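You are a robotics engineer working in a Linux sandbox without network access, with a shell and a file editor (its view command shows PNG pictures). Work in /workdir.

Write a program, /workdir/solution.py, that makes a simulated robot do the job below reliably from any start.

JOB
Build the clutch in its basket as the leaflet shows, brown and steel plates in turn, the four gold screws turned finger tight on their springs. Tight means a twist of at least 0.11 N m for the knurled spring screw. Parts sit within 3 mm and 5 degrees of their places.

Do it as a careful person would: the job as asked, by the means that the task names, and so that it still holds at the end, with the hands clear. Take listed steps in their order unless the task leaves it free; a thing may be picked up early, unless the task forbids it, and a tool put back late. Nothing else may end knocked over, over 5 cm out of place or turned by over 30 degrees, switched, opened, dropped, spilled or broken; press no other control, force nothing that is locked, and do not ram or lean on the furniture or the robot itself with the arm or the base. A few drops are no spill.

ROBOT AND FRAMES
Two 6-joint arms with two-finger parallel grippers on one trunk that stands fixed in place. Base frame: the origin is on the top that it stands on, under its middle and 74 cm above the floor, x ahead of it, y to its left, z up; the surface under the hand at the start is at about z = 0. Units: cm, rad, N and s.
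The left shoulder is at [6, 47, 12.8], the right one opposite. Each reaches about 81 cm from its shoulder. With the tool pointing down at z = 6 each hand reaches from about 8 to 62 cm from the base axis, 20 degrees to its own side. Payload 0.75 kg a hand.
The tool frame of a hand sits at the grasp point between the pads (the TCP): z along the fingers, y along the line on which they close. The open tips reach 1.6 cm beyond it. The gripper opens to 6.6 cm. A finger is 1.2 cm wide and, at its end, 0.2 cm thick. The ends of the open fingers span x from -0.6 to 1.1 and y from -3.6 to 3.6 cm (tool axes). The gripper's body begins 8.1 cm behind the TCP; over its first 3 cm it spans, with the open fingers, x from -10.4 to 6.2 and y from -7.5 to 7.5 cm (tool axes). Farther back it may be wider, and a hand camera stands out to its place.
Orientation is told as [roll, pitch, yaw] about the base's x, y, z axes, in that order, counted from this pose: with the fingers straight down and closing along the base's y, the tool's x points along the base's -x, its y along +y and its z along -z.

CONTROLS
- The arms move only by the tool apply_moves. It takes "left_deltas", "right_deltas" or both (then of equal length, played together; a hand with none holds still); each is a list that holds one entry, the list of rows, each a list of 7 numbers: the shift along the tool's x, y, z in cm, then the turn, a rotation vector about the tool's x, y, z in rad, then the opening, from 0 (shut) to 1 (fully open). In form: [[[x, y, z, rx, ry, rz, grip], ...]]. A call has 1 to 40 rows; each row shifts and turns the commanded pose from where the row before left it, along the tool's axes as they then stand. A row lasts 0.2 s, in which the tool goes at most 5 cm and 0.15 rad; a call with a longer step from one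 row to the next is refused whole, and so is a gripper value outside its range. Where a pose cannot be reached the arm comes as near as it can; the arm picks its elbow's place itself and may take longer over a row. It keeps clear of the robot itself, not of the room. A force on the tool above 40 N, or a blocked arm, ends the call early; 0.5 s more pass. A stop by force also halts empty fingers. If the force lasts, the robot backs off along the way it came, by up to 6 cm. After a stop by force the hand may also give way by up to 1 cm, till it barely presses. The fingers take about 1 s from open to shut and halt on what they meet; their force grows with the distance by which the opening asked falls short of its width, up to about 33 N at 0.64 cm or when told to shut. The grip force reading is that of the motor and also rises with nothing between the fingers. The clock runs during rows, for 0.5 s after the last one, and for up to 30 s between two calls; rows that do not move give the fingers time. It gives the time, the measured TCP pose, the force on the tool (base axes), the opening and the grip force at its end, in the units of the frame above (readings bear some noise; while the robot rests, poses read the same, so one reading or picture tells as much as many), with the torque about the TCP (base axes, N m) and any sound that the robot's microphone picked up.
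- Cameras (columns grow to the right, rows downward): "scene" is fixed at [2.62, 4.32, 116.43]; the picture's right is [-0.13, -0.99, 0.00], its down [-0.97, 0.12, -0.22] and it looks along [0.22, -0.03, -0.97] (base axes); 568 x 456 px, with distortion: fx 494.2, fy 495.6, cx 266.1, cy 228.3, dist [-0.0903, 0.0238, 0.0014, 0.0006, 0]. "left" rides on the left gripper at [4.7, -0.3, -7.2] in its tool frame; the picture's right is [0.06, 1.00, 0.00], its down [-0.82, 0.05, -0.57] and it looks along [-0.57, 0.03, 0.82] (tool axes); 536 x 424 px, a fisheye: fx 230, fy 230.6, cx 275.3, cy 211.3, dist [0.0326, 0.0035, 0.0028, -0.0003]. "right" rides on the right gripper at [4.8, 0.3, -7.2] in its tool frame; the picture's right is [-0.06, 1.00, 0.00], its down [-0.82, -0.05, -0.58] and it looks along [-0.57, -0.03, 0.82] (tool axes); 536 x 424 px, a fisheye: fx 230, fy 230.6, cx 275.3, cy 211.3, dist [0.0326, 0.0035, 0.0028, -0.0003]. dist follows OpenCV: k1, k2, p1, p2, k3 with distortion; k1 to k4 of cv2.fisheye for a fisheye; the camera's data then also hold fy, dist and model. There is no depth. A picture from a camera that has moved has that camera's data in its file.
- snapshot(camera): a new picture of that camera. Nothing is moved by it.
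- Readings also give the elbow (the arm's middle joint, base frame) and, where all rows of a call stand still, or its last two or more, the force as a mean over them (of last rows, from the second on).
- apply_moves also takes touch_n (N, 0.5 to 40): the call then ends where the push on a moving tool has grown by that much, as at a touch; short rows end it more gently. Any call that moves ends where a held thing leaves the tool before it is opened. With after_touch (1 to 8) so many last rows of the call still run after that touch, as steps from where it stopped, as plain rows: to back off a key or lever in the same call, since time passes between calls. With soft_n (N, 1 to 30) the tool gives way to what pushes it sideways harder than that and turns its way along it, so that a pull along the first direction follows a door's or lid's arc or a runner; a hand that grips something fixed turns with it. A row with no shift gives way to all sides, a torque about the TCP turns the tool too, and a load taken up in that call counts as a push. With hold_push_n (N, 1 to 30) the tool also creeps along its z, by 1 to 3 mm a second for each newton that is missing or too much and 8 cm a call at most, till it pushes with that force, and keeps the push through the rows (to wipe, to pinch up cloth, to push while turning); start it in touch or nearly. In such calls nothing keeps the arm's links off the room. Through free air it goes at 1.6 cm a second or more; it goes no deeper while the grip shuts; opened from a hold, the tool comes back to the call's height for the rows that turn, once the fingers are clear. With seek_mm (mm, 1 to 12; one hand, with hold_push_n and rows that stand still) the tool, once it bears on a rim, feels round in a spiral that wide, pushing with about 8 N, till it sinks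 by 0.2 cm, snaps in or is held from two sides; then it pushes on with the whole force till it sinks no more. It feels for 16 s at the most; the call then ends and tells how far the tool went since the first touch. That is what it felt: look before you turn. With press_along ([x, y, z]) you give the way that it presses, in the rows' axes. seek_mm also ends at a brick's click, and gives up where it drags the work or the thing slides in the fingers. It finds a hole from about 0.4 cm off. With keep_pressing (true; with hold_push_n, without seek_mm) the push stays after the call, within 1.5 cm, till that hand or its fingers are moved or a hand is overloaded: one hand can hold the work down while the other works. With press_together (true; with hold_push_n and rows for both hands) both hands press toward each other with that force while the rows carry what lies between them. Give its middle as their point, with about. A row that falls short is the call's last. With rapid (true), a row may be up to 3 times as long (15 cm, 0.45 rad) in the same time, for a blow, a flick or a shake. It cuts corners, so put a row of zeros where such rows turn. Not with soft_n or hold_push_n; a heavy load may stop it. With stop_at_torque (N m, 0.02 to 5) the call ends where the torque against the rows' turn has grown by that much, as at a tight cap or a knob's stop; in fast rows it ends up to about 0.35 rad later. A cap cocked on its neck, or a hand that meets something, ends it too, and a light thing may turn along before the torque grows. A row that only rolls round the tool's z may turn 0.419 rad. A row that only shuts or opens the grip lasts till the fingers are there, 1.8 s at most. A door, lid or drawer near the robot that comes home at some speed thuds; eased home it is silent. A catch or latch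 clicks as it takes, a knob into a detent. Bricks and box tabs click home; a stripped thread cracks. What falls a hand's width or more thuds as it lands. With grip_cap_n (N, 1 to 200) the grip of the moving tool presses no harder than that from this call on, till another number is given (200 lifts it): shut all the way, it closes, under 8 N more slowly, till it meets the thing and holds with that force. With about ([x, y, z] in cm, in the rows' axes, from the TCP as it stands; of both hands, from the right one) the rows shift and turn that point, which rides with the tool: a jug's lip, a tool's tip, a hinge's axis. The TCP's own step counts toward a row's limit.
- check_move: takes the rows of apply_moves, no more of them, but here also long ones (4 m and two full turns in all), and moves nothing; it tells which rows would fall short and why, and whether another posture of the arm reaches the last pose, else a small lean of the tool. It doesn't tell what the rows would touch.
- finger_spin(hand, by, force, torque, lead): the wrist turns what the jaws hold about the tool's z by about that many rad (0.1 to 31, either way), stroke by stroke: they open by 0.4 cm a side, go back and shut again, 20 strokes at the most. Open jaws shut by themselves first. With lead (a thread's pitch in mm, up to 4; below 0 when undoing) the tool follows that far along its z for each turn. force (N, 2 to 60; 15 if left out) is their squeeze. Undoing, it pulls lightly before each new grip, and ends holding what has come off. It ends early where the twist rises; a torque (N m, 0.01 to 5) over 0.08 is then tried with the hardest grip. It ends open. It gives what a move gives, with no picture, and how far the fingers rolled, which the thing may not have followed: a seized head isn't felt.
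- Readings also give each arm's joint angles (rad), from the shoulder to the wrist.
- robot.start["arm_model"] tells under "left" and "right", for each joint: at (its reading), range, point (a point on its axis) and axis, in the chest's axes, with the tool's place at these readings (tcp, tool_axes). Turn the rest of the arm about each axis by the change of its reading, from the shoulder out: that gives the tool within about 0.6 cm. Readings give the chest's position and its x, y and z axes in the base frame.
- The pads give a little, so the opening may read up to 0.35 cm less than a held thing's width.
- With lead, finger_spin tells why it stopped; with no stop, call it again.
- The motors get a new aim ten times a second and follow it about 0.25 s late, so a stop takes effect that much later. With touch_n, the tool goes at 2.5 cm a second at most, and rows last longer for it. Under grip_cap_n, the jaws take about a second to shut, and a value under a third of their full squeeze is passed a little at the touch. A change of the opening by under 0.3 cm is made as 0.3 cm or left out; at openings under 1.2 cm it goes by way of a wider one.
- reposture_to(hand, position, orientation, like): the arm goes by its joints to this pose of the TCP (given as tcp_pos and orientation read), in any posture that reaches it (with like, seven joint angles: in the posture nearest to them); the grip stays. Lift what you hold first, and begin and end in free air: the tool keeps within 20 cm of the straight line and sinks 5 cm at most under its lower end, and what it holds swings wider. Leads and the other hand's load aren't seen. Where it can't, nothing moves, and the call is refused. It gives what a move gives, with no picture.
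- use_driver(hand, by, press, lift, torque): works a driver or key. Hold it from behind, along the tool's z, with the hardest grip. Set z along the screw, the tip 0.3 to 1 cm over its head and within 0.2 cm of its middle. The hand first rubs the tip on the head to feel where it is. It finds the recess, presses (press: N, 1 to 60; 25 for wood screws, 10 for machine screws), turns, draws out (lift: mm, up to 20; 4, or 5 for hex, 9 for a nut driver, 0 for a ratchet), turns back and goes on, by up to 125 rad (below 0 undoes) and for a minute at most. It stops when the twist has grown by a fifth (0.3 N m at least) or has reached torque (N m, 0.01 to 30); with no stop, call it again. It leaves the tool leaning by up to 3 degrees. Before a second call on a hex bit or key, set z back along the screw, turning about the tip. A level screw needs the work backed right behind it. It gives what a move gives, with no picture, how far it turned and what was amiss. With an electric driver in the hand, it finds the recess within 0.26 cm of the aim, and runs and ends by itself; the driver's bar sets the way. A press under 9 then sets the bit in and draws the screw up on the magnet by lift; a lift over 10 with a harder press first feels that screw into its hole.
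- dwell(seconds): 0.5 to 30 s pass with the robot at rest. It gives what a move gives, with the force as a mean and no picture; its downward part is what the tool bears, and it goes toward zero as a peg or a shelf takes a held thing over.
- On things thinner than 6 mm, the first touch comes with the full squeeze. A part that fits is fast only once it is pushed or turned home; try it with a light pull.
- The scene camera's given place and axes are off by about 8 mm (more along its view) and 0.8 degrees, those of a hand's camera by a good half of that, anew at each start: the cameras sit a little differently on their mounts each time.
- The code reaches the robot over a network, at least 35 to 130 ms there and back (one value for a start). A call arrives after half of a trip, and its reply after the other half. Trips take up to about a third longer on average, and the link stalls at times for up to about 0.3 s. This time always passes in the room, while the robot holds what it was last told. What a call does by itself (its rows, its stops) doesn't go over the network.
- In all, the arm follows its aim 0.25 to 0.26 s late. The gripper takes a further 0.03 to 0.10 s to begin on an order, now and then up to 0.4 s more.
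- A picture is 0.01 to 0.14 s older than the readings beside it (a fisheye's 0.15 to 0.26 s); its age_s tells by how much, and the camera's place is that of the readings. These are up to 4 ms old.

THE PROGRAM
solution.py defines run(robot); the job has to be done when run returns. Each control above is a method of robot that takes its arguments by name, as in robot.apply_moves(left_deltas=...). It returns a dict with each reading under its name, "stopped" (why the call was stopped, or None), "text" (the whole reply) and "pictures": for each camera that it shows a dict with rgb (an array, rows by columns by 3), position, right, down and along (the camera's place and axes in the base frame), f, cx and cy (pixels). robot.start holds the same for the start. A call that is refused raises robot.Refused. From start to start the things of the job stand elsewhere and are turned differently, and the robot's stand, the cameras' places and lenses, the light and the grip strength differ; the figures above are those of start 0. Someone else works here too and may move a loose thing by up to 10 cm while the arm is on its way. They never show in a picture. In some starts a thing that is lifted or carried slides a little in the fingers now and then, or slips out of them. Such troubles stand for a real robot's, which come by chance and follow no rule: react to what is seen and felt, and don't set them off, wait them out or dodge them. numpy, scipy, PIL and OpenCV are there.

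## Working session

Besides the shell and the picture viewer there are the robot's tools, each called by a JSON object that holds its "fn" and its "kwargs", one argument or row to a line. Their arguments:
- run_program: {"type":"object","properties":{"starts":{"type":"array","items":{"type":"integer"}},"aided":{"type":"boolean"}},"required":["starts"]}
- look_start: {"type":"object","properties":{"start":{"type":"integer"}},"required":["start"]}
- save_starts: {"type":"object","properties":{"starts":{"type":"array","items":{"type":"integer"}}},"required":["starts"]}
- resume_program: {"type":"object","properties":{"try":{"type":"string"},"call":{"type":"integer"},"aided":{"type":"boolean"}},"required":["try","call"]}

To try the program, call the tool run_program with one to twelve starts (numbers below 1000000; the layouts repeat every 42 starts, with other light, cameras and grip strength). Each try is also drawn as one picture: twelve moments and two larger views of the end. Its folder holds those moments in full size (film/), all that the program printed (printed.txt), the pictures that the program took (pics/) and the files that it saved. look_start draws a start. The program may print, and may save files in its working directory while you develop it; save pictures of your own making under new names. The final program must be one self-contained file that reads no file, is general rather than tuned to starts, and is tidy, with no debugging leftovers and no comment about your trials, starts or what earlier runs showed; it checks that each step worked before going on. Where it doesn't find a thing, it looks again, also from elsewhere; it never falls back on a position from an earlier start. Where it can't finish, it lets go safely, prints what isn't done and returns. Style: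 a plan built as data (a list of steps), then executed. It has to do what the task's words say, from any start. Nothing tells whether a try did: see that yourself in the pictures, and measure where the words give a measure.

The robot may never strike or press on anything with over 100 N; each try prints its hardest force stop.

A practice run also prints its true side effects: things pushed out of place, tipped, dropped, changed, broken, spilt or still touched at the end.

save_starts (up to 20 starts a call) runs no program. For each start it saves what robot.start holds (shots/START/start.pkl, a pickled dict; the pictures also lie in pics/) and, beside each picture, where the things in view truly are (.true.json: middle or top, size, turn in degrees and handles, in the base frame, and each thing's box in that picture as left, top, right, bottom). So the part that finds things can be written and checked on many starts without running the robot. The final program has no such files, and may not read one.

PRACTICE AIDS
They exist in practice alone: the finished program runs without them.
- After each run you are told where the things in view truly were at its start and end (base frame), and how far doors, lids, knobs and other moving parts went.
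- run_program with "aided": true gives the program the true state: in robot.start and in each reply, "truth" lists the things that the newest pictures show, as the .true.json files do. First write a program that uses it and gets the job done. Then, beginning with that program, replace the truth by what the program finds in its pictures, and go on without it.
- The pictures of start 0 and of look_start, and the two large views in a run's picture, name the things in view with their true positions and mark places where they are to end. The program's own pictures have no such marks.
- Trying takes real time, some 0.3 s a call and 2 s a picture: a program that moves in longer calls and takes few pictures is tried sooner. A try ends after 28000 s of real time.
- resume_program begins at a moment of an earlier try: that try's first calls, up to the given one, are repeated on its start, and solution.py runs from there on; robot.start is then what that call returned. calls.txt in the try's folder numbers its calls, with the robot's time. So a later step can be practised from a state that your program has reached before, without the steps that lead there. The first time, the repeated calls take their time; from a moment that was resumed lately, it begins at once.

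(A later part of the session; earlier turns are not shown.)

```bash
cd /workdir; wc -l src/*.py; ls; ls dev; ps aux | head -30
```

```text
   123 src/00_geometry.py
   173 src/10_camera.py
    69 src/15_colours.py
   176 src/20_shapes.py
    73 src/21_hand.py
   167 src/22_parts.py
    91 src/25_clutch.py
   308 src/30_arm.py
    73 src/40_calibration.py
   218 src/45_finding.py
    76 src/46_fallen.py
   123 src/50_world.py
   201 src/55_lookout.py
   201 src/60_planning.py
   246 src/70_skills.py
   114 src/80_building.py
    29 src/90_plan.py
  2461 total
dev
pics
runs
shots
solution.py
src
start0
a.png
a1.png
a2.png
b.png
ba0.py
base.py
build.py
calib1.pkl
calib1.py
calib2.pkl
calib2.py
calib3.py
cam.py
cams0.pkl
colours.pkl
colours.py
dims.py
dims2.py
dims3.py
e.py
e1.py
e2.py
e3.py
e4.py
fing.py
fing2.py
fing3.py
fing4.py
fric.py
g2.pkl
geo.py
geo2.py
kin.py
lagres.pkl
lib.py
mem.log
mem.sh
mkstate.py
mont.py
rec.py
src_027
src_030
src_old
steps.pkl
steps.py
sub.py
t.py
t10.py
t11.py
t12.py
t13.py
t14.py
t15.py
t16.py
t17.py
t18.py
t2.py
t3.py
t4.py
t5.py
t6.py
t7.py
t8.py
t9.py
tplan.py
truth.py
truth.txt
view.py
x1.py
x12.py
x2.py
x3.py
x4.py
x5.py
x6.py
x7.py
x8.py
xbase.py
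xdrop.py
xexp.py
xl.py
xr.py
xs.py
USER       PID %CPU %MEM    VSZ   RSS TTY      STAT START   TIME COMMAND
root         1  0.3  0.3  67128 14220 ?        S<Ll 04:15   2:52 /process_api --firecracker-init --addr 0.0.0.0:2024 --max-ws-buffer-size 32768 --block-local-connections --log-vsock-port 5002 --control-vsock-port 5001 --listen-vsock-port 2024 --tcp-readiness-only --auth-required
root         2  0.0  0.0      0     0 ?        S    04:15   0:00 [kthreadd]
root         3  0.0  0.0      0     0 ?        S    04:15   0:00 [pool_workqueue_release]
root         4  0.0  0.0      0     0 ?        I<   04:15   0:00 [kworker/R-rcu_gp]
root         5  0.0  0.0      0     0 ?        I<   04:15   0:00 [kworker/R-sync_wq]
root         6  0.0  0.0      0     0 ?        I<   04:15   0:00 [kworker/R-kvfree_rcu_reclaim]
root         7  0.0  0.0      0     0 ?        I<   04:15   0:00 [kworker/R-slub_flushwq]
root         8  0.0  0.0      0     0 ?        I<   04:15   0:00 [kworker/R-netns]
root        10  0.0  0.0      0     0 ?        I<   04:15   0:00 [kworker/0:0H-kblockd]
root        13  0.0  0.0      0     0 ?        I<   04:15   0:00 [kworker/R-mm_percpu_wq]
root        14  0.0  0.0      0     0 ?        S    04:15   0:00 [ksoftirqd/0]
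root        15  0.0  0.0      0     0 ?        I    04:15   0:04 [rcu_preempt]
root        16  0.0  0.0      0     0 ?        S    04:15   0:00 [rcu_exp_par_gp_kthread_worker/0]
root        17  0.0  0.0      0     0 ?        S    04:15   0:00 [rcu_exp_gp_kthread_worker]
root        18  0.0  0.0      0     0 ?        S    04:15   0:00 [migration/0]
root        19  0.0  0.0      0     0 ?        I<   04:15   0:00 [kworker/R-vmap_drain]
root        20  0.0  0.0      0     0 ?        I<   04:15   0:00 [kworker/R-vmap_drain_helpers]
root        21  0.0  0.0      0     0 ?        S    04:15   0:00 [cpuhp/0]
root        22  0.0  0.0      0     0 ?        S    04:15   0:00 [cpuhp/1]
root        23  0.0  0.0      0     0 ?        S    04:15   0:00 [migration/1]
root        24  0.0  0.0      0     0 ?        S    04:15   0:00 [ksoftirqd/1]
root        26  0.0  0.0      0     0 ?        I<   04:15   0:00 [kworker/1:0H-kblockd]
root        27  0.0  0.0      0     0 ?        S    04:15   0:00 [kdevtmpfs]
root        28  0.0  0.0      0     0 ?        I<   04:15   0:00 [kworker/R-inet_frag_wq]
root        29  0.0  0.0      0     0 ?        I    04:15   0:00 [rcu_tasks_kthread]
root        30  0.0  0.0      0     0 ?        I    04:15   0:00 [rcu_tasks_rude_kthread]
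root        31  0.0  0.0      0     0 ?        I<   04:15   0:00 [kworker/R-cgroup_pidlist_destroy]
root        32  0.0  0.0      0     0 ?        S    04:15   0:00 [kauditd]
root        33  0.0  0.0      0     0 ?        S<   04:15   0:00 [pr/ttyS0]
```

```bash
cd /workdir; cat src/80_building.py src/90_plan.py
```

```text
# ---------------------------------------------------------------- working through the steps

class Builder(Tightener):
    MOST_SETBACKS = 8

    def __init__(self, robot, parts):
        super().__init__(robot, parts)
        self.failures = Counter()

    def fetch(self, step):
        """Pick up a part for the step, or else a part that is in its way."""
        world = self.world
        if not any(thing.shape is step.part for thing in world.loose):
            self.find_again(step.part, world.clutch.pose[:3, 3])
        things = [thing for thing in world.loose if thing.shape is step.part]
        if not things:
            raise Trouble(f"no {step.part.name} is to be seen")
        on_top = [thing for thing in things if thing.core[2] > 3]
        thing = min(on_top or things, key=lambda thing: apart(thing.pose, world.clutch.pose) + 30 * len(self.riders(thing)) + 15 * self.failures[thing])
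        if not self.examine(thing):
            return
        for rider in self.riders(thing):
            if not self.examine(rider):
                return
            if rider in self.riders(thing) and not self.failures[rider]:
                take = self.taking(rider, lambda arm, grip: 0.0 if any(True for _ in self.layings(arm, rider.shape, grip.pose, grip.width)) else np.inf)[1]
                if take:
                    self.failures[rider] += 1
                    return self.pick(rider, take)
        self.failures[thing] += 1
        take = self.route(step, thing)[2]
        if take is None:
            raise Trouble(f"the {step.part.name} cannot be gripped where it lies")
        self.pick(thing, take)

    def pass_on(self, arm, step):
        """Bring the part in a hand one stage nearer to its seat."""
        part, grip_pose = arm.load.shape, inverse(arm.held)
        if part is step.part:
            cost, turn = self.placing(arm, step, grip_pose, arm.opening)
            if cost < 10 + 4 * self.failures[arm.load] and arm.attempts < 2:
                arm.attempts += 1
                return self.insert(arm, step, turn)
            if isinstance(part, SmallPart) and grip_pose[2, 2] > -0.5:
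                way = self.meeting(arm, grip_pose, arm.opening, self.final_grips(self.other(arm), step))[1]
                if way:
                    return self.hand_over(arm, *way)
            pose = self.laying(arm, step, grip_pose, arm.opening)
            if pose is not None:
                return self.put_down(arm, pose)
        self.put_aside(arm)

    def put_aside(self, arm):
        pose = next(self.layings(arm, arm.load.shape, inverse(arm.held), arm.opening), None)
        if pose is None:
            raise Trouble(f"there is no place for the {arm.load.shape.name}")
        self.put_down(arm, pose)

    def advance(self, step):
        """Do the next thing that the step needs; tells whether it is done."""
        if isinstance(step, Tighten):
            self.tighten(step)
            return True
        if self.unchecked:
            self.confirm(step)
            return True
        laden = [arm for arm in self.arms if arm.load]
        if laden:
            self.pass_on(laden[0], step)
        else:
            self.fetch(step)
        return False

    def recover(self, step):
        """Get the hands into free air, and find again what they have lost; it may have dropped into its seat."""
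        for arm in self.arms:
            arm.relax()
            if arm.load and arm.opening < 0.15:
                arm.load.pose = arm.tool @ arm.held
                if arm.load.shape is step.part and apart(arm.load.pose, self.world.clutch.pose @ step.at(0)) < 5:
                    self.unchecked = arm, arm.load
                else:
                    self.lost.append((arm.load.shape, arm.load.core))
                arm.let_go(2)
            if self.room_at(arm, [arm.angles])[0] < 1.5:
                self.rise(arm, 4)
        while self.lost:
            self.find_again(*self.lost[-1])
            self.lost.pop()

    def carry_out(self, step):
        self.setbacks, troubled = 0, False
        for _ in range(40):
            try:
                if troubled:
                    troubled = False
                    self.recover(step)
                if self.advance(step):
                    return
            except (Trouble, self.robot.Refused) as trouble:
                self.setbacks, troubled = self.setbacks + 1, True
                print(f"{step.name}: {trouble}")
                if self.setbacks > self.MOST_SETBACKS:
                    break
        raise Trouble(f"gave up on {step.name}")

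    def clear_hands(self):
        for arm in self.arms:
            for action in (self.put_aside if arm.load else None, self.park):
                try:
                    if action:
                        action(arm)
                except (Trouble, self.robot.Refused) as trouble:
                    print(f"clearing the {arm.side} hand: {trouble}")
# ---------------------------------------------------------------- the plan

RING_RELEASES = (6.5, 6.9, 7.2)
PLAN = [
    Insert("first brown plate", BROWN, (0, 0, 4.7), BASKET_TOP, RING_RELEASES, 0.1),
    Insert("first steel plate", STEEL, (0, 0, 5.0), BASKET_TOP, RING_RELEASES, 0.1),
    Insert("second brown plate", BROWN, (0, 0, 5.2), BASKET_TOP, RING_RELEASES, 0.1),
    Insert("second steel plate", STEEL, (0, 0, 5.5), BASKET_TOP, RING_RELEASES, 0.1),
    Insert("third brown plate", BROWN, (0, 0, 5.7), BASKET_TOP, RING_RELEASES, 0.1),
    Insert("lifter", LIFTER, (0, 0, 4.6), SHAFT_TOP, (4.9, 5.2), 0.06),
    Insert("pressure plate", PRESSURE_PLATE, (0, 0, 6.0), POST_TOP, (6.3, 7.0, 7.6), 0.07),
    *(Insert(f"spring {k}", SPRING, (*post, 6.85), POST_TOP, (7.3, 7.8), 0.07) for k, post in enumerate(POSTS, 1)),
    *(step for k, post in enumerate(POSTS, 1) for step in (
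        Insert(f"screw {k}", SCREW, (*post, 9.88), POST_TOP + 1.1, (9.88,), 0.06, 0.5, 0.18),
        Tighten(f"tightening screw {k}", post, 9.28, 0.11)))]


def run(robot):
    builder = Builder(robot, [step.part for step in PLAN if isinstance(step, Insert)])
    to_do = list(PLAN)
    try:
        builder.look_over()
        while to_do:
            builder.carry_out(to_do[0])
            to_do.pop(0)
    except (Trouble, robot.Refused) as trouble:
        print(f"Stopped: {trouble}. Not done: {', '.join(step.name for step in to_do)}.")
    finally:
        builder.clear_hands()
```

```bash
cd /workdir; cat src/70_skills.py
```

```text
# ---------------------------------------------------------------- handling the parts

class Handler(Planner):
    """Takes parts up, passes them on and lays them down."""

    def spot(self, arm, thing, doubt):
        """Bring a thing's pose up to date from the hand that is about to take it."""
        view, others = arm.look(), self.world.besides(thing)
        fit = max((refit(view, thing, others, frame(at=thing.core), doubt, reaches) for reaches in ((12, 8, 5, 3, 2, 1.5), (4, 3, 2, 1.5))),
                  key=lambda fit: fit.support)
        if likeness([view], thing.shape, fit, others) < 0.4:
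            raise Trouble(f"the {thing.shape.name} is not where it was")
        thing.pose = fit.pose

    def grasp(self, thing, take):
        arm, part = take.arm, thing.shape
        goal = shift(0, 0, 0.15 * take.grip.on_table) @ thing.pose @ take.pose
        arm.move(backed(goal, 0.8), 0.15, 2, 1.2)
        arm.move(goal, 0.1, 4, 0.6, height=1)
        if take.grip.on_table:
            arm.press(3)
        arm.shut(part.squeeze)
        if abs(arm.opening + 0.12 - take.grip.width) > 0.2:
            arm.set_opening(take.opening)
            raise Trouble(f"the fingers missed the {part.name}")
        held = inverse(arm.tool) @ thing.pose
        arm.load, arm.attempts = thing, 0
        arm.held = arm.grasped = shift(0, -carry(held @ take.pose, PAD)[1], 0) @ held

    def check_hold(self, arm, view):
        """Measure how the part sits in the fingers, where it may have slid or swung."""
        part = arm.load.shape
        if arm.opening < 0.15:
            raise Trouble(f"the {part.name} slipped out of the fingers")
        fit = fit_held(view, part, arm.grasped, 1, 1)
        if fit.support < part.clear_support:
            fit = max(fit, fit_held(view, part, arm.grasped, 4, 8), key=lambda other: other.support - 0.06 * (other is not fit))
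        if fit.support < 0.4:
            raise Trouble(f"the {part.name} is not to be seen in the fingers")
        arm.held = inverse(arm.tool) @ fit.pose
        if np.abs(carry(arm.held, part.hull.centres) - carry(arm.grasped, part.hull.centres)).max() > 0.18:
            arm.grasped = arm.held

    def pick(self, thing, take):
        arm = take.arm
        self.use(arm)
        arm.set_opening(take.opening)
        self.travel(arm, backed(thing.pose @ take.pose, APPROACH))
        self.spot(arm, thing, [0.4, 0.4, 0.12, 0.02, 0.02, 0.05])
        self.grasp(thing, take)
        self.world.loose.remove(thing)
        self.rise(arm, next((by for by in range(4, 12) if self.world.gaps(Balls.at(thing.rims + by * Z)).min() > 1.5), 4))
        self.check_hold(arm, arm.look())

    def hand_over(self, giver, pose, take):
        thing, taker = giver.load, take.arm
        self.travel(giver, pose @ inverse(giver.held))
        self.check_hold(giver, giver.look())
        thing.pose = giver.tool @ giver.held
        taker.set_opening(take.opening)
        self.travel(taker, backed(thing.pose @ take.pose, 6))
        for back, doubt in ((3, 0.4), (1, 0.2)):
            taker.move(backed(thing.pose @ take.pose, back), 0.2, 2)
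            self.spot(taker, thing, [doubt] * 3 + [0.02] * 3)
        self.grasp(thing, take)
        giver.let_go(1.6)
        giver.move(backed(giver.tool, 6), 1, 1, 1.5)
        self.use(taker)
        self.check_hold(taker, taker.look())

    def put_down(self, arm, pose):
        thing = arm.load
        self.use(arm)
        self.travel(arm, backed(pose @ inverse(arm.held), APPROACH))
        self.check_hold(arm, arm.look())
        for height in (0.9, 0.1):
            arm.move(shift(0, 0, height) @ pose @ inverse(arm.held), 0.1, 3, 0.8, height=1)
        thing.pose = pose
        arm.let_go(1.4)
        self.world.loose.append(thing)
        arm.move(backed(arm.tool, APPROACH), 1, 1, 1.2)

    def riders(self, thing):
        """The small parts that would be knocked if a plate were lifted."""
        sweep = lattice([0], [0], np.arange(0.5, 4, 0.2)).reshape(-1, 1, 3)
        return [other for other in self.world.loose if isinstance(thing.shape, Plate) and isinstance(other.shape, SmallPart)
                and thing.distance(other.rims - sweep).min() < 0.12]


class Fitter(Handler):
    """Puts the parts into the clutch."""

    def __init__(self, robot, parts):
        super().__init__(robot, parts)
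        self.unchecked, self.lost = None, []

    def sight_clutch(self, view, *more, least=0.5):
        """The clutch's pose as this camera has it."""
        fit = fit_edges([view], outline_of(CLUTCH, [*self.world.built, *more]), self.world.clutch.pose, [0.3] * 3 + [0.01] * 3, (6, 4, 2, 1.5))
        if fit.support < least:
            raise Trouble("the clutch does not show clearly")
        return fit.pose

    def sight_load(self, arm):
        view = arm.look()
        self.check_hold(arm, view)
        return self.sight_clutch(view, Thing(arm.load.shape, arm.tool @ arm.held))

    def lower(self, arm, step):
        """Line the held part up over its guide and lower it; tells whether it has gone in."""
        def go(z, within, tries):
            return arm.move(clutch @ step.at(z) @ inverse(arm.held), within, tries, 0.5, carry(arm.held, step.part.leads), 0.4)

        def height():
            return (inverse(clutch) @ arm.tool @ arm.held)[2, 3]

        for _ in range(7):
            clutch = self.sight_load(arm)
            if go(step.entry + HOVER, step.play, 0):
                break
            go(step.entry + HOVER, 0.8 * step.play, 6)
        release = self.releasing(arm, step, inverse(arm.held), arm.opening)[1]
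        if release is None:
            raise Trouble(f"the {step.part.name} sits badly in the fingers")
        if not go(max(release, step.entry - 0.45), 0.14, 2) and release < step.entry - 0.45 or step.part is SCREW:
            arm.press(6, seek_mm=3)
        if height() > step.entry - 0.2 > release + 0.2:
            return False
        if height() > release + 0.2 and step.part is not SCREW:
            go(release, 0.15, 2)
        off = difference(self.sight_load(arm) @ step.at(release), arm.tool @ arm.held)
        return np.hypot(*off[:2]) < 0.22 and off[2] < step.slack and np.hypot(*off[3:5]) < 0.12

    def settled(self, view, step):
        """Where the part has come to rest on its way to the seat, in the clutch's frame; None if it is not there."""
        clutch = self.sight_clutch(view, Thing(step.part, self.world.clutch.pose @ step.at(step.seat[2])), least=0)
        others = [Thing(CLUTCH, clutch)] + [Thing(thing.shape, clutch @ inverse(self.world.clutch.pose) @ thing.pose) for thing in self.world.built]
        fits = [refit(view, thing, others, frame(at=thing.core), [0.08, 0.08, 0.3, 0.04, 0.04, 0.03], (5, 3, 2, 1.5))
                for thing in (Thing(step.part, clutch @ step.at(z)) for z in np.arange(step.seat[2], step.entry + 0.4, 0.4))]
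        best = max(fits, key=lambda fit: fit.support + 0.08 * (fit is fits[0]))
        return inverse(clutch) @ best.pose if best.support > 0.45 and face_colour([view], step.part, best.pose, others) > 0.5 else None

    def insert(self, arm, step, turn):
        arm.held, arm.grasped = arm.held @ inverse(turn), arm.grasped @ inverse(turn)
        self.use(arm)
        self.travel(arm, self.world.clutch.pose @ step.at(step.over) @ inverse(arm.held))
        for _ in range(3):
            if self.lower(arm, step):
                break
            arm.relax()
            self.rise(arm, step.entry + 1.2 - (arm.tool @ arm.held)[2, 3])
        else:
            raise Trouble(f"the {step.part.name} does not go in")
        self.unchecked = arm, arm.load
        arm.let_go(LET_GO)
        self.rise(arm, 5)

    def confirm(self, step):
        """See that the part which was let go has come to rest in its seat."""
        (arm, thing), world = self.unchecked, self.world
        thing.pose = seat = world.clutch.pose @ step.at(step.seat[2])

        def is_home(rest):
            return rest is not None and rest[2, 3] < step.seat[2] + 0.3 and np.sin(lean(rest)) < 0.09

        arm.set_opening(FULL_OPENING)
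        rests = [self.settled(arm.look(), step)]
        if not is_home(rests[0]):
            rests += [self.settled(view, step) for view in self.close_views(thing, arm)]
        self.unchecked = None
        if sum(map(is_home, rests)) > len(rests) / 2:
            return world.built.append(thing)
        seen = [rest for rest in rests if rest is not None]
        if not seen or isinstance(step.part, Plate):
            self.lost.append((step.part, seat[:3, 3]))
            raise Trouble(f"the {step.part.name} is not in its place")
        thing.pose = world.clutch.pose @ seen[-1]
        world.loose.append(thing)
        raise Trouble(f"the {step.part.name} has not gone home")


class Tightener(Fitter):
    """Turns the screws, stroke by stroke."""

    @staticmethod
    def has_head(arm):
        return abs(arm.opening + 0.15 - 2 * SCREW.head.radius) < 0.12

    def take_head(self, arm, pose):
        """Shut the fingers on the middle of the screw's head, clear of its flange."""
        for attempt in range(4):
            arm.move(shift(0, 0, 0.08 * attempt) @ pose, 0.13, 5, 0.7, height=0.7)
            arm.set_opening(0, grip_cap_n=SCREW.squeeze)
            if self.has_head(arm) and abs(pose[:3, 0] @ (carry(arm.tool, TIP) - carry(pose, TIP))) < 0.22:
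                return
            arm.set_opening(AROUND_HEAD)
        raise Trouble("the fingers miss the screw's head")

    def stroke(self, arm, pose, by, **options):
        """Take the head, turn it, let go and turn back; gives the angle made, whether it met resistance, and the twist."""
        self.take_head(arm, pose)
        place, began = carry(pose, TIP), arm.angles[5]
        try:
            torque = arm.wind(by, place, **options)
            made, resisted = abs(arm.angles[5] - began), arm.resisted
            if not self.has_head(arm):
                raise Trouble("the screw's head slid out of the fingers")
        finally:
            arm.set_opening(AROUND_HEAD)
        friction = arm.wind(-made, place)
        return made, resisted, torque - friction

    def tighten(self, step):
        """Run a screw down its thread till it bears, then turn on with the hardest grip, the fingers slipping at the end."""
        clutch = self.world.clutch.pose
        screw = min((thing for thing in self.world.built if thing.shape is SCREW), key=lambda thing: apart(thing.pose, clutch @ step.at(0)))

        def over_head(azimuth, tips):
            axes = turn_onto(Z, clutch[:3, 2]) @ hand_axes(azimuth)
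            return frame(axes, carry(clutch @ step.at(screw.pose[2, 3]), tips * Z)) @ frame(at=-TIP)

        arm = min(self.arms, key=lambda arm: arm.strain(over_head(arm.bearing(screw.core), 2.6)) + self.noise())
        middle = arm.solve(over_head(arm.bearing(screw.core), 2.6))
        if middle is None:
            raise Trouble("no hand reaches the screw")
        azimuth = arm.bearing(screw.core) + arm.linkage.roll_sense * middle[5] + STROKE / 2
        self.use(arm)
        arm.set_opening(AROUND_HEAD)
        self.travel(arm, over_head(azimuth, 2.6))
        clutch = self.sight_clutch(arm.look())
        arm.move(over_head(azimuth, 1.9), 0.15, 4, 0.7)

        halts = 0
        for _ in range(14):
            made, resisted, _ = self.stroke(arm, over_head(azimuth, 0.55), STROKE, stop_at_torque=BEARING_TWIST)
            screw.pose[2, 3] = max(step.tight, screw.pose[2, 3] - THREAD * made / (2 * np.pi))
            halts = halts + 1 if resisted else 0
            if halts > (0 if screw.pose[2, 3] < step.tight + 0.7 * THREAD else 2):
                break
        twists = []
        while len(twists) < 5 or (np.mean(sorted(twists)[-3:]) < 1.3 * step.twist and len(twists) < 10):
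            twists.append(self.stroke(arm, over_head(azimuth, 0.55), LAST_STROKE)[2])
        self.rise(arm, 4)
        if not halts and np.mean(sorted(twists)[-3:]) < step.twist:
            raise Trouble("the screw does not get tight")
        screw.pose[2, 3] = step.tight
```

```bash
cd /workdir; cat src/60_planning.py src/55_lookout.py
```

```text
# ---------------------------------------------------------------- choosing grips and routes

APPROACH, LET_GO, HOVER, OVER_ALL = 3.5, 0.7, 0.5, 11.2
STROKE, LAST_STROKE, THREAD, AROUND_HEAD, BEARING_TWIST = 5.2, 1.6, 0.1, 3.0, 0.035


@dataclass(eq=False)
class Insert:
    """Put a part in: its origin's place in the clutch, the height at which it meets its guide, heights to let go at."""
    name: str
    part: Part
    seat: tuple
    entry: float
    releases: tuple
    play: float
    slant: float = 0.95
    slack: float = 0.3

    def at(self, z):
        return shift(*self.seat[:2], z)

    @property
    def over(self):
        return OVER_ALL - self.part.lowest(np.eye(4))


@dataclass(eq=False)
class Tighten:
    """Turn the screw on a post down to a height, until it takes more than a twist."""
    name: str
    post: tuple
    tight: float
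    twist: float

    def at(self, z):
        return shift(*self.post, z)


@dataclass
class Take:
    arm: Arm
    grip: Grip
    pose: np.ndarray
    opening: float


def cheapest(options, surcharge, most=np.inf):
    """Of (cost, choice) pairs, the best once surcharge(choice), a costly (cost, result), is added."""
    best = (np.inf, None)
    for count, (cost, choice) in enumerate(sorted(options, key=lambda option: option[0])):
        if cost + 0.25 >= best[0] or count >= most:
            break
        more, result = surcharge(choice)
        if cost + more < best[0]:
            best = (cost + more, result)
    return best


def slope(tool):
    return np.pi - lean(tool)


def backed(tool, by):
    return tool @ shift(0, 0, -by)


class Planner(Lookout):
    """Each method gives the cost of the best way and that way; the cost is infinite where there is none."""

    def crowding(self, arm, tool, opening, skip=None, on_table=False, wanted=0.6):
        """What it costs that the hand comes near to things; on_table lets the fingers touch the table."""
        angles = arm.solve(tool)
        if angles is None:
            return np.inf
        balls = (fingers(opening) + HAND_BODY).moved(tool) + Balls.at(arm.linkage.forearm(angles), 5.5).moved(arm.foot)
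        gaps = self.world.gaps(balls, skip, floor=-wanted * on_table * (balls.radii == 0)).min(1)
        return np.inf if gaps.min() < wanted / 15 else 3 * np.sum(ramp(gaps, wanted, 0) ** 2)

    def awkwardness(self, arm, tool, steepest=1.0):
        return arm.strain(tool) + 2 * slope(tool) ** 2 + self.noise() if slope(tool) < steepest else np.inf

    def releasing(self, arm, step, grip_pose, width):
        """The height at which to let the part go."""
        return cheapest([(0.7 * k, z) for k, z in enumerate(step.releases)],
                        lambda z: (self.crowding(arm, self.world.clutch.pose @ step.at(z) @ grip_pose, width + LET_GO), z))

    def placing(self, arm, step, grip_pose, width):
        """The turn of the part in its seat."""
        def tool(turn, z):
            return self.world.clutch.pose @ step.at(z) @ turn @ grip_pose

        def surcharge(turn):
            way_down = arm.strain(tool(turn, step.over)) / 3 + self.crowding(arm, tool(turn, step.entry + 1.5), width)
            return way_down + (way_down < np.inf and self.releasing(arm, step, turn @ grip_pose, width)[0]), turn

        return cheapest([(self.awkwardness(arm, tool(turn, step.entry), step.slant), turn) for turn in step.part.symmetries], surcharge)

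    def taking(self, thing, onward):
        """How to pick a thing up; onward(arm, grip) is the cost of what is to follow."""
        onward = cache(onward)

        def surcharge(take):
            tool = thing.pose @ take.pose

            def nearness(opening):
                costs = (self.crowding(take.arm, backed(tool, back), opening, thing, take.grip.on_table) / (1 + back) for back in (0, 1.2, APPROACH))
                return sum(costs), replace(take, opening=opening)

            if take.grip.on_table and carry(tool, TIP)[2] > 0.25:
                return np.inf, None
            cost, best = cheapest([(cost, take.grip.width + gap) for cost, gap in ((0, 1.6), (0.8, 1.0), (3, 0.6))], nearness)
            return (cost + onward(take.arm, take.grip) if best else cost), best

        arms = [arm for arm in self.arms if arm.range_to(thing.core) < 80]
        takes = [Take(arm, grip, turn @ grip.pose, 0) for arm in arms for grip in thing.shape.grips for turn in thing.shape.symmetries]
        return cheapest([(take.grip.cost + self.awkwardness(take.arm, thing.pose @ take.pose), take) for take in takes], surcharge)

    def final_grips(self, arm, step):
        """The best grips with which an arm can put the part in."""
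        grips = sorted((grip for grip in step.part.grips if grip.upper), key=lambda grip: grip.cost)
        costs = ((grip.cost + self.placing(arm, step, grip.pose, grip.width)[0], grip) for grip in grips)
        return sorted(islice((entry for entry in costs if entry[0] < np.inf), 5), key=lambda entry: entry[0])[:2]

    def meeting(self, giver, grip_pose, width, final_grips):
        """Where the giver is to hold out the part, and how the other arm takes it."""
        taker, holding = self.other(giver), (fingers(width + 1) + HAND_BODY).moved(grip_pose)
        takes = []
        for (cost, grip), turn in product(final_grips, np.arange(8) * np.pi / 4):
            pose = yawed(turn + np.arctan2(-grip_pose[0, 1], grip_pose[1, 1])) @ grip.pose
            hand = fingers(grip.width + 1.8) + HAND_BODY
            gap = min(np.min(holding.distance(hand.moved(backed(pose, back)).centres) - hand.radii) for back in (0, 2))
            if gap > 0.3:
                takes.append((cost + 2 * ramp(gap, 1.0, 0.3), Take(taker, grip, pose, grip.width + 1.8)))

        def room(arm, tool, opening):
            return self.crowding(arm, tool, opening, wanted=6) + self.crowding(arm, backed(tool, 6), opening, wanted=6)

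        def surcharge(pose):
            cost, take = cheapest([(cost + taker.strain(pose @ take.pose), take) for cost, take in takes],
                                  lambda take: (room(taker, pose @ take.pose, take.opening), take), 3)
            return cost + room(giver, pose @ grip_pose, width) if take else cost, (pose, take)

        toward = np.sign(taker.shoulder[1]) * np.pi / 2
        turns = [rot((toward + turn) * Z) @ rot((np.pi / 2 - rise) * Y) @ rot(roll * Z)
                 for turn in both_ways(0.4, 0.8) for rise in (0, 0.5, 1.0) for roll in np.arange(8) * np.pi / 4] if takes else []
        poses = [frame(turn, place) for turn in turns for place in lattice((20, 30, 40), (-10, 0, 10), (17, 24)).reshape(-1, 3)]
        least = min((cost for cost, _ in takes), default=0)
        cost, way = cheapest([(giver.strain(pose @ grip_pose) + 0.06 * pose[2, 3] + (apart(pose, self.world.clutch.pose) < 8) + least + self.noise(), pose)
                              for pose in poses], surcharge, 150)
        return cost - least, way

    def direct(self, step, thing):
        return self.taking(thing, lambda arm, grip: self.placing(arm, step, grip.pose, grip.width)[0] if grip.upper else np.inf)

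    def hand_to_hand(self, step, thing):
        if not isinstance(thing.shape, SmallPart):
            return np.inf, None
        final_grips = {arm: self.final_grips(self.other(arm), step) for arm in self.arms}
        onward = {arm: min((cost for cost, _ in grips), default=np.inf) for arm, grips in final_grips.items()}
        return self.taking(thing, lambda arm, grip: np.inf if grip.upper else onward[arm])

    def layings(self, arm, part, grip_pose, width, skip=None):
        """Free places on the table for a held part, the handiest for both arms first."""
        spots = lattice(np.arange(9, 54, 3), np.arange(-42, 43, 3), [0.8]).reshape(-1, 3)
        free = self.world.gaps(Balls.at(spots, part.solids[0].radius + 2), skip)[1:].min(0)
        options = []
        for rank, stance in enumerate(part.stances):
            posture = min((frame(rot(stance * Y)) @ turn for turn in part.symmetries), key=lambda posture: slope(posture @ grip_pose))
            posture = frame(at=-carry(posture, part.core) * [1, 1, 0] - part.lowest(posture) * Z) @ posture
            if slope(posture @ grip_pose) < 0.95:
                options += [(0.15 * max(each.range_to(spot) for each in self.arms) + 3 * rank + ramp(room, 2, 0) + self.noise(), spot, posture)
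                            for spot, room in zip(spots, free) if room > 0]
        used = []
        for _, spot, posture in sorted(options, key=lambda option: option[0]):
            if all(np.linalg.norm(spot - earlier) > 5 for earlier in used):
                poses = [shift(*spot[:2], 0) @ yawed(turn) @ posture for turn in np.arange(12) * np.pi / 6]
                cost, pose = cheapest([(self.awkwardness(arm, pose @ grip_pose), pose) for pose in poses], lambda pose: (
                    sum(self.crowding(arm, backed(shift(0, 0, 0.2) @ pose @ grip_pose, back), width + 1.4, skip, True, 1.5) for back in (0, APPROACH)), pose))
                if cost < 8:
                    used.append(spot)
                    yield pose

    def laying(self, arm, step, grip_pose, width, skip=None):
        """A place on the table from which the part can go on to its seat."""
        for pose in islice(self.layings(arm, step.part, grip_pose, width, skip), 6):
            thing = Thing(step.part, pose)
            if self.direct(step, thing)[0] < 16 or self.hand_to_hand(step, thing)[0] < 16:
                return pose
        return None

    def by_the_table(self, step, thing):
        return self.taking(thing, lambda arm, grip: np.inf if self.laying(arm, step, grip.pose, grip.width, thing) is None else 0.0)

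    def route(self, step, thing):
        """The cost, the kind of route and how to pick the thing up."""
        best = (np.inf, None, None)
        for kind, toll in ((self.direct, 0), (self.hand_to_hand, 8), (self.by_the_table, 14)):
            if toll + 2 < best[0]:
                cost, take = kind(step, thing)
                best = min(best, (cost + toll, kind, take), key=lambda way: way[0])
        return best
# ---------------------------------------------------------------- looking about

class Lookout(Rig):
    """Finds out where the arms truly are and what lies where."""

    def __init__(self, robot, parts):
        super().__init__(robot, parts)
        self.setbacks = 0

    def noise(self):
        """Added to costs, so that after a setback another way is tried."""
        return 0.7 * min(self.setbacks, 4) * self.dice.random()

    def use(self, arm):
        self.park(self.other(arm))

    def free_postures(self, arm, poses, room):
        postures = [arm.solve(pose) for pose in poses if arm.strain(pose) < 2.5]
        return [angles for angles, gap in zip(postures, self.room_at(arm, postures)) if gap > room] if postures else []

    def look_from(self, arm, angles):
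        self.travel(arm, arm.tool_at(angles))
        if arm.grip < 1:
            arm.set_opening(FULL_OPENING)
        return arm.look()

    def first_views(self):
        yield [arm.view_from(self.robot.start["pictures"][arm.side]) for arm in self.arms]
        for arm in self.arms:
            self.use(arm)
            for place in lattice((32, 24), np.sign(arm.shoulder[1]) * np.array([0, -10, 12]), [0]).reshape(-1, 3):
                poses = [arm.look_pose(place, arm.bearing(place), slant, 34) for slant in (0.3, 0.5, 0.7)]
                yield [self.look_from(arm, angles) for angles in self.free_postures(arm, poses, 2)[:1]]

    def find_the_clutch(self):
        self.world.keep_out(11, 48)
        for views in self.first_views():
            fits = [fit for view in views for fit in find_clutch(view)]
            if fits:
                pose = max(fits, key=lambda fit: fit.support).pose
                self.world.clutch = Thing(CLUTCH, shift(*pose[:2, 3], 0) @ yawed(heading(pose)))
                self.world.keep_out(8, pose[0, 3] + 20)
                return
        raise Trouble("the clutch basket is nowhere to be seen")

    def calibrate(self, arm, clutch_known):
        """Look at the clutch from all sides, and learn the arm's errors from where it appears."""
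        clutch = self.world.clutch
        middle = carry(clutch.pose, 3 * Z)
        poses = [arm.look_pose(middle, arm.bearing(middle) + turn, slant, distance, aside) for slant in (0.2, 0.45, 0, 0.75, -0.3)
                 for turn in both_ways(0.8, 1.6, 2.5) for distance in (28, 24) for aside in both_ways(0.3)]
        postures = self.free_postures(arm, poses, 4.5)
        views, sightings = [], []
        for angles in varied(postures, 8) + varied(postures[1::2], 8):
            view = self.look_from(arm, angles)
            fit = fit_clutch_roughly(view, clutch.pose)
            if fit.support > 0.68 and fit.count > 200 and abs(difference(clutch.pose, fit.pose)[5]) < 0.4:
                views.append(view)
                sightings.append(Sighting.of(view, fit))
                clutch.pose, misfit = calibrate(arm, sightings, clutch.pose, clutch_known)
                if len(sightings) >= 8 and misfit < 1.5:
                    break
        else:
            if len(sightings) < 5 or misfit > 3:
                raise Trouble(f"the {arm.side} camera does not show the clutch well enough")
        for view in views:
            view.tool, view.pose = arm.tool_at(view.angles), arm.tool_at(view.angles) @ arm.mount
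        arm.white = white_balance(views, clutch)
        if not clutch_known:
            clutch.pose = max((clutch.pose, clutch.pose @ yawed(np.pi / 2)),
                              key=lambda pose: fit_edges(views, outline_of(CLUTCH), pose, [0.1] * 3 + [0.005] * 3, (2, 1.5)).support)

    def survey(self, arm):
        """Pictures that show the arm's part of the table, each place from several sides."""
        cells = lattice(np.arange(1, 72, 3), np.arange(-63, 64, 3), [1]).reshape(-1, 3)
        own, foreign = (np.hypot(*(cells - each.shoulder)[:, :2].T) for each in (arm, self.other(arm)))
        cells = cells[(own > 11) & (own < 70) & (own < foreign + 8)]
        inward = -np.sign(arm.shoulder[1])
        poses = [frame(hand_axes(inward * bearing + turn, slant), arm.shoulder * [1, 1, 0] + rot(inward * bearing * Z) @ [reach, 0, height])
                 for bearing in np.arange(-0.7, 1.5, 0.3) for reach, height in ((18, 22), (28, 22), (38, 22), (47, 19), (42, 32))
                 for turn in both_ways(0.9, 1.8) for slant in (0.15, 0.5)]
        postures = self.free_postures(arm, poses, 3)
        eye, worth = arm.look(), []
        for angles in postures:
            eye.tool, eye.pose = arm.tool_at(angles), arm.tool_at(angles) @ arm.mount
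            distance = np.linalg.norm(cells - eye.eye, axis=1)
            worth.append(eye.sees(cells) * ramp(distance, 52, 32) * ramp(eye.eye[2] / distance, 0.45, 0.7))
        lack, chosen = np.full(len(cells), 2.6), []
        while len(chosen) < 11:
            gains = np.minimum(worth, lack) @ lack
            gains[chosen] = 0
            if gains.max() < 0.04 * len(cells):
                break
            chosen.append(int(gains.argmax()))
            lack = np.maximum(lack - worth[chosen[-1]], 0)
        return [self.look_from(arm, angles) for angles in varied([postures[k] for k in chosen], len(chosen))]

    def by_range(self, point):
        return sorted(self.arms, key=lambda arm: arm.range_to(point))

    def close_views(self, thing, arm, count=2, distance=None):
        """Pictures of a thing from close by and from different sides."""
        self.use(arm)
        near = distance or (17 if isinstance(thing.shape, SmallPart) else 23)
        options = []
        for turn, slant, farther in lattice(np.linspace(-np.pi, np.pi, 12, endpoint=False), (0.15, 0.4, 0.65, 0.9), (0, 4, 9)).reshape(-1, 3):
            pose = arm.look_pose(thing.core, arm.bearing(thing.core) + turn, slant, near + farther)
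            cost = arm.strain(pose) + 0.2 * farther + 2 * abs(slant - 0.4) + 0.2 * abs(turn) + self.noise()
            if np.isfinite(cost):
                options.append((cost, arm.solve(pose), (pose @ arm.mount)[:3, 3]))
        rooms = self.room_at(arm, [angles for _, angles, _ in options]) if options else []
        options = [(cost + 6 * self.veiled(thing, eye), angles, unit(eye - thing.core))
                   for (cost, angles, eye), room in zip(options, rooms) if room > 2.5]
        views = []
        while options and len(views) < count:
            _, angles, side = min(options, key=lambda option: option[0])
            views.append(self.look_from(arm, angles))
            options = [(cost + 12 * max(0, 0.6 - np.linalg.norm(other - side)), later, other) for cost, later, other in options if later is not angles]
        return views

    def veiled(self, thing, eye):
        """How much of a thing is hidden from eye; a plate that is seen edge on counts as hidden."""
        edge_on = isinstance(thing.shape, Plate) * ramp(abs(unit(eye - thing.core) @ thing.pose[:3, 2]), 0.75, 0.3)
        return edge_on + np.mean(~unhidden(eye, thing.rims, self.world.besides(thing)))

    def views_round(self, thing, count, distance=None):
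        """Close views from both arms, as far as they reach."""
        near, far = self.by_range(thing.core)
        views = self.close_views(thing, far, count // 2, distance) if far.range_to(thing.core) < 72 else []
        return views + self.close_views(thing, near, count - len(views), distance)

    def note_parts(self, views, low, high, parts, heights=()):
        """Add to the loose things those missing parts that the pictures show."""
        world = self.world
        charts = [Chart(views, low, high, z) for z in (1.3, 0.3, 2.2, *heights)]
        for part in parts:
            world.loose += find_parts(views, part, charts, world.things, world.missing(part), world.mirages[part])

    def look_over(self):
        """Calibrate both arms and find everything on the table."""
        world, views = self.world, []
        self.find_the_clutch()
        for rank, arm in enumerate(self.by_range(world.clutch.pose[:3, 3])):
            self.use(arm)
            self.calibrate(arm, rank > 0)
            views += self.survey(arm)
        for shape, z in ((LEAFLET, 0.3), (REST, 1.3), (RACK, 2.2)):
            world.fixtures += find_fixtures(views, shape, Chart(views, *TABLE, z), world.standing)
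        if any(thing.shape is LEAFLET for thing in world.fixtures):
            world.forbidden.pop()
        self.note_parts(views, *TABLE, PARTS)

    def search(self, part):
        """Look the whole table over again for a part."""
        views = []
        for arm in self.arms:
            self.use(arm)
            views += self.survey(arm)
        self.note_parts(views, *TABLE, [part])
        self.world.mirages[part].clear()

    def search_near(self, part, place):
        """Look for a part that has gone from a place. By the clutch it may stand high, so the hands keep above that."""
        world, low, high = self.world, place[:2] - 19, place[:2] + 19
        world.forbidden.append(Thing(Shape(Tube(12, 0, 10.5)), world.clutch.pose))
        try:
            views = self.views_round(Thing(part, shift(*place[:2], 2)), 6, 25)
        finally:
            world.forbidden.pop()
        if views and isinstance(part, Plate):
            pose, score = find_fallen(views, part, low, high, world.things)
            if score > part.least_score:
                return world.loose.append(Thing(part, pose))
        if views:
            self.note_parts(views, low, high, [part], np.arange(3.3, 11, 1.1) if isinstance(part, SmallPart) else ())

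    def find_again(self, part, place):
        """Search round a place, then the whole table, then round the clutch."""
        lacking = self.world.missing(part)
        self.search_near(part, place)
        if self.world.missing(part) == lacking:
            self.search(part)
        if self.world.missing(part) == lacking:
            self.search_near(part, self.world.clutch.pose[:3, 3])

    def examine(self, thing):
        """Measure a loose thing's pose from close by; tells whether it is still there."""
        part, others = thing.shape, self.world.besides(thing)
        views = self.close_views(thing, self.by_range(thing.core)[0])
        if not views:
            raise Trouble(f"the {part.name} cannot be looked at")
        pose, score = locate(views, part, thing.pose, others)
        if 0.3 < score < 0.72:
            pose, score = locate(self.views_round(Thing(part, pose), 4) or views, part, pose, others)
        if score > 0.55 - 0.03 * self.setbacks and not is_taken(Thing(part, pose), others):
            thing.pose = pose
            return True
        self.world.loose.remove(thing)
        self.world.mirages[part].append(frame(at=thing.core))
        self.find_again(part, thing.core)
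        return False
```

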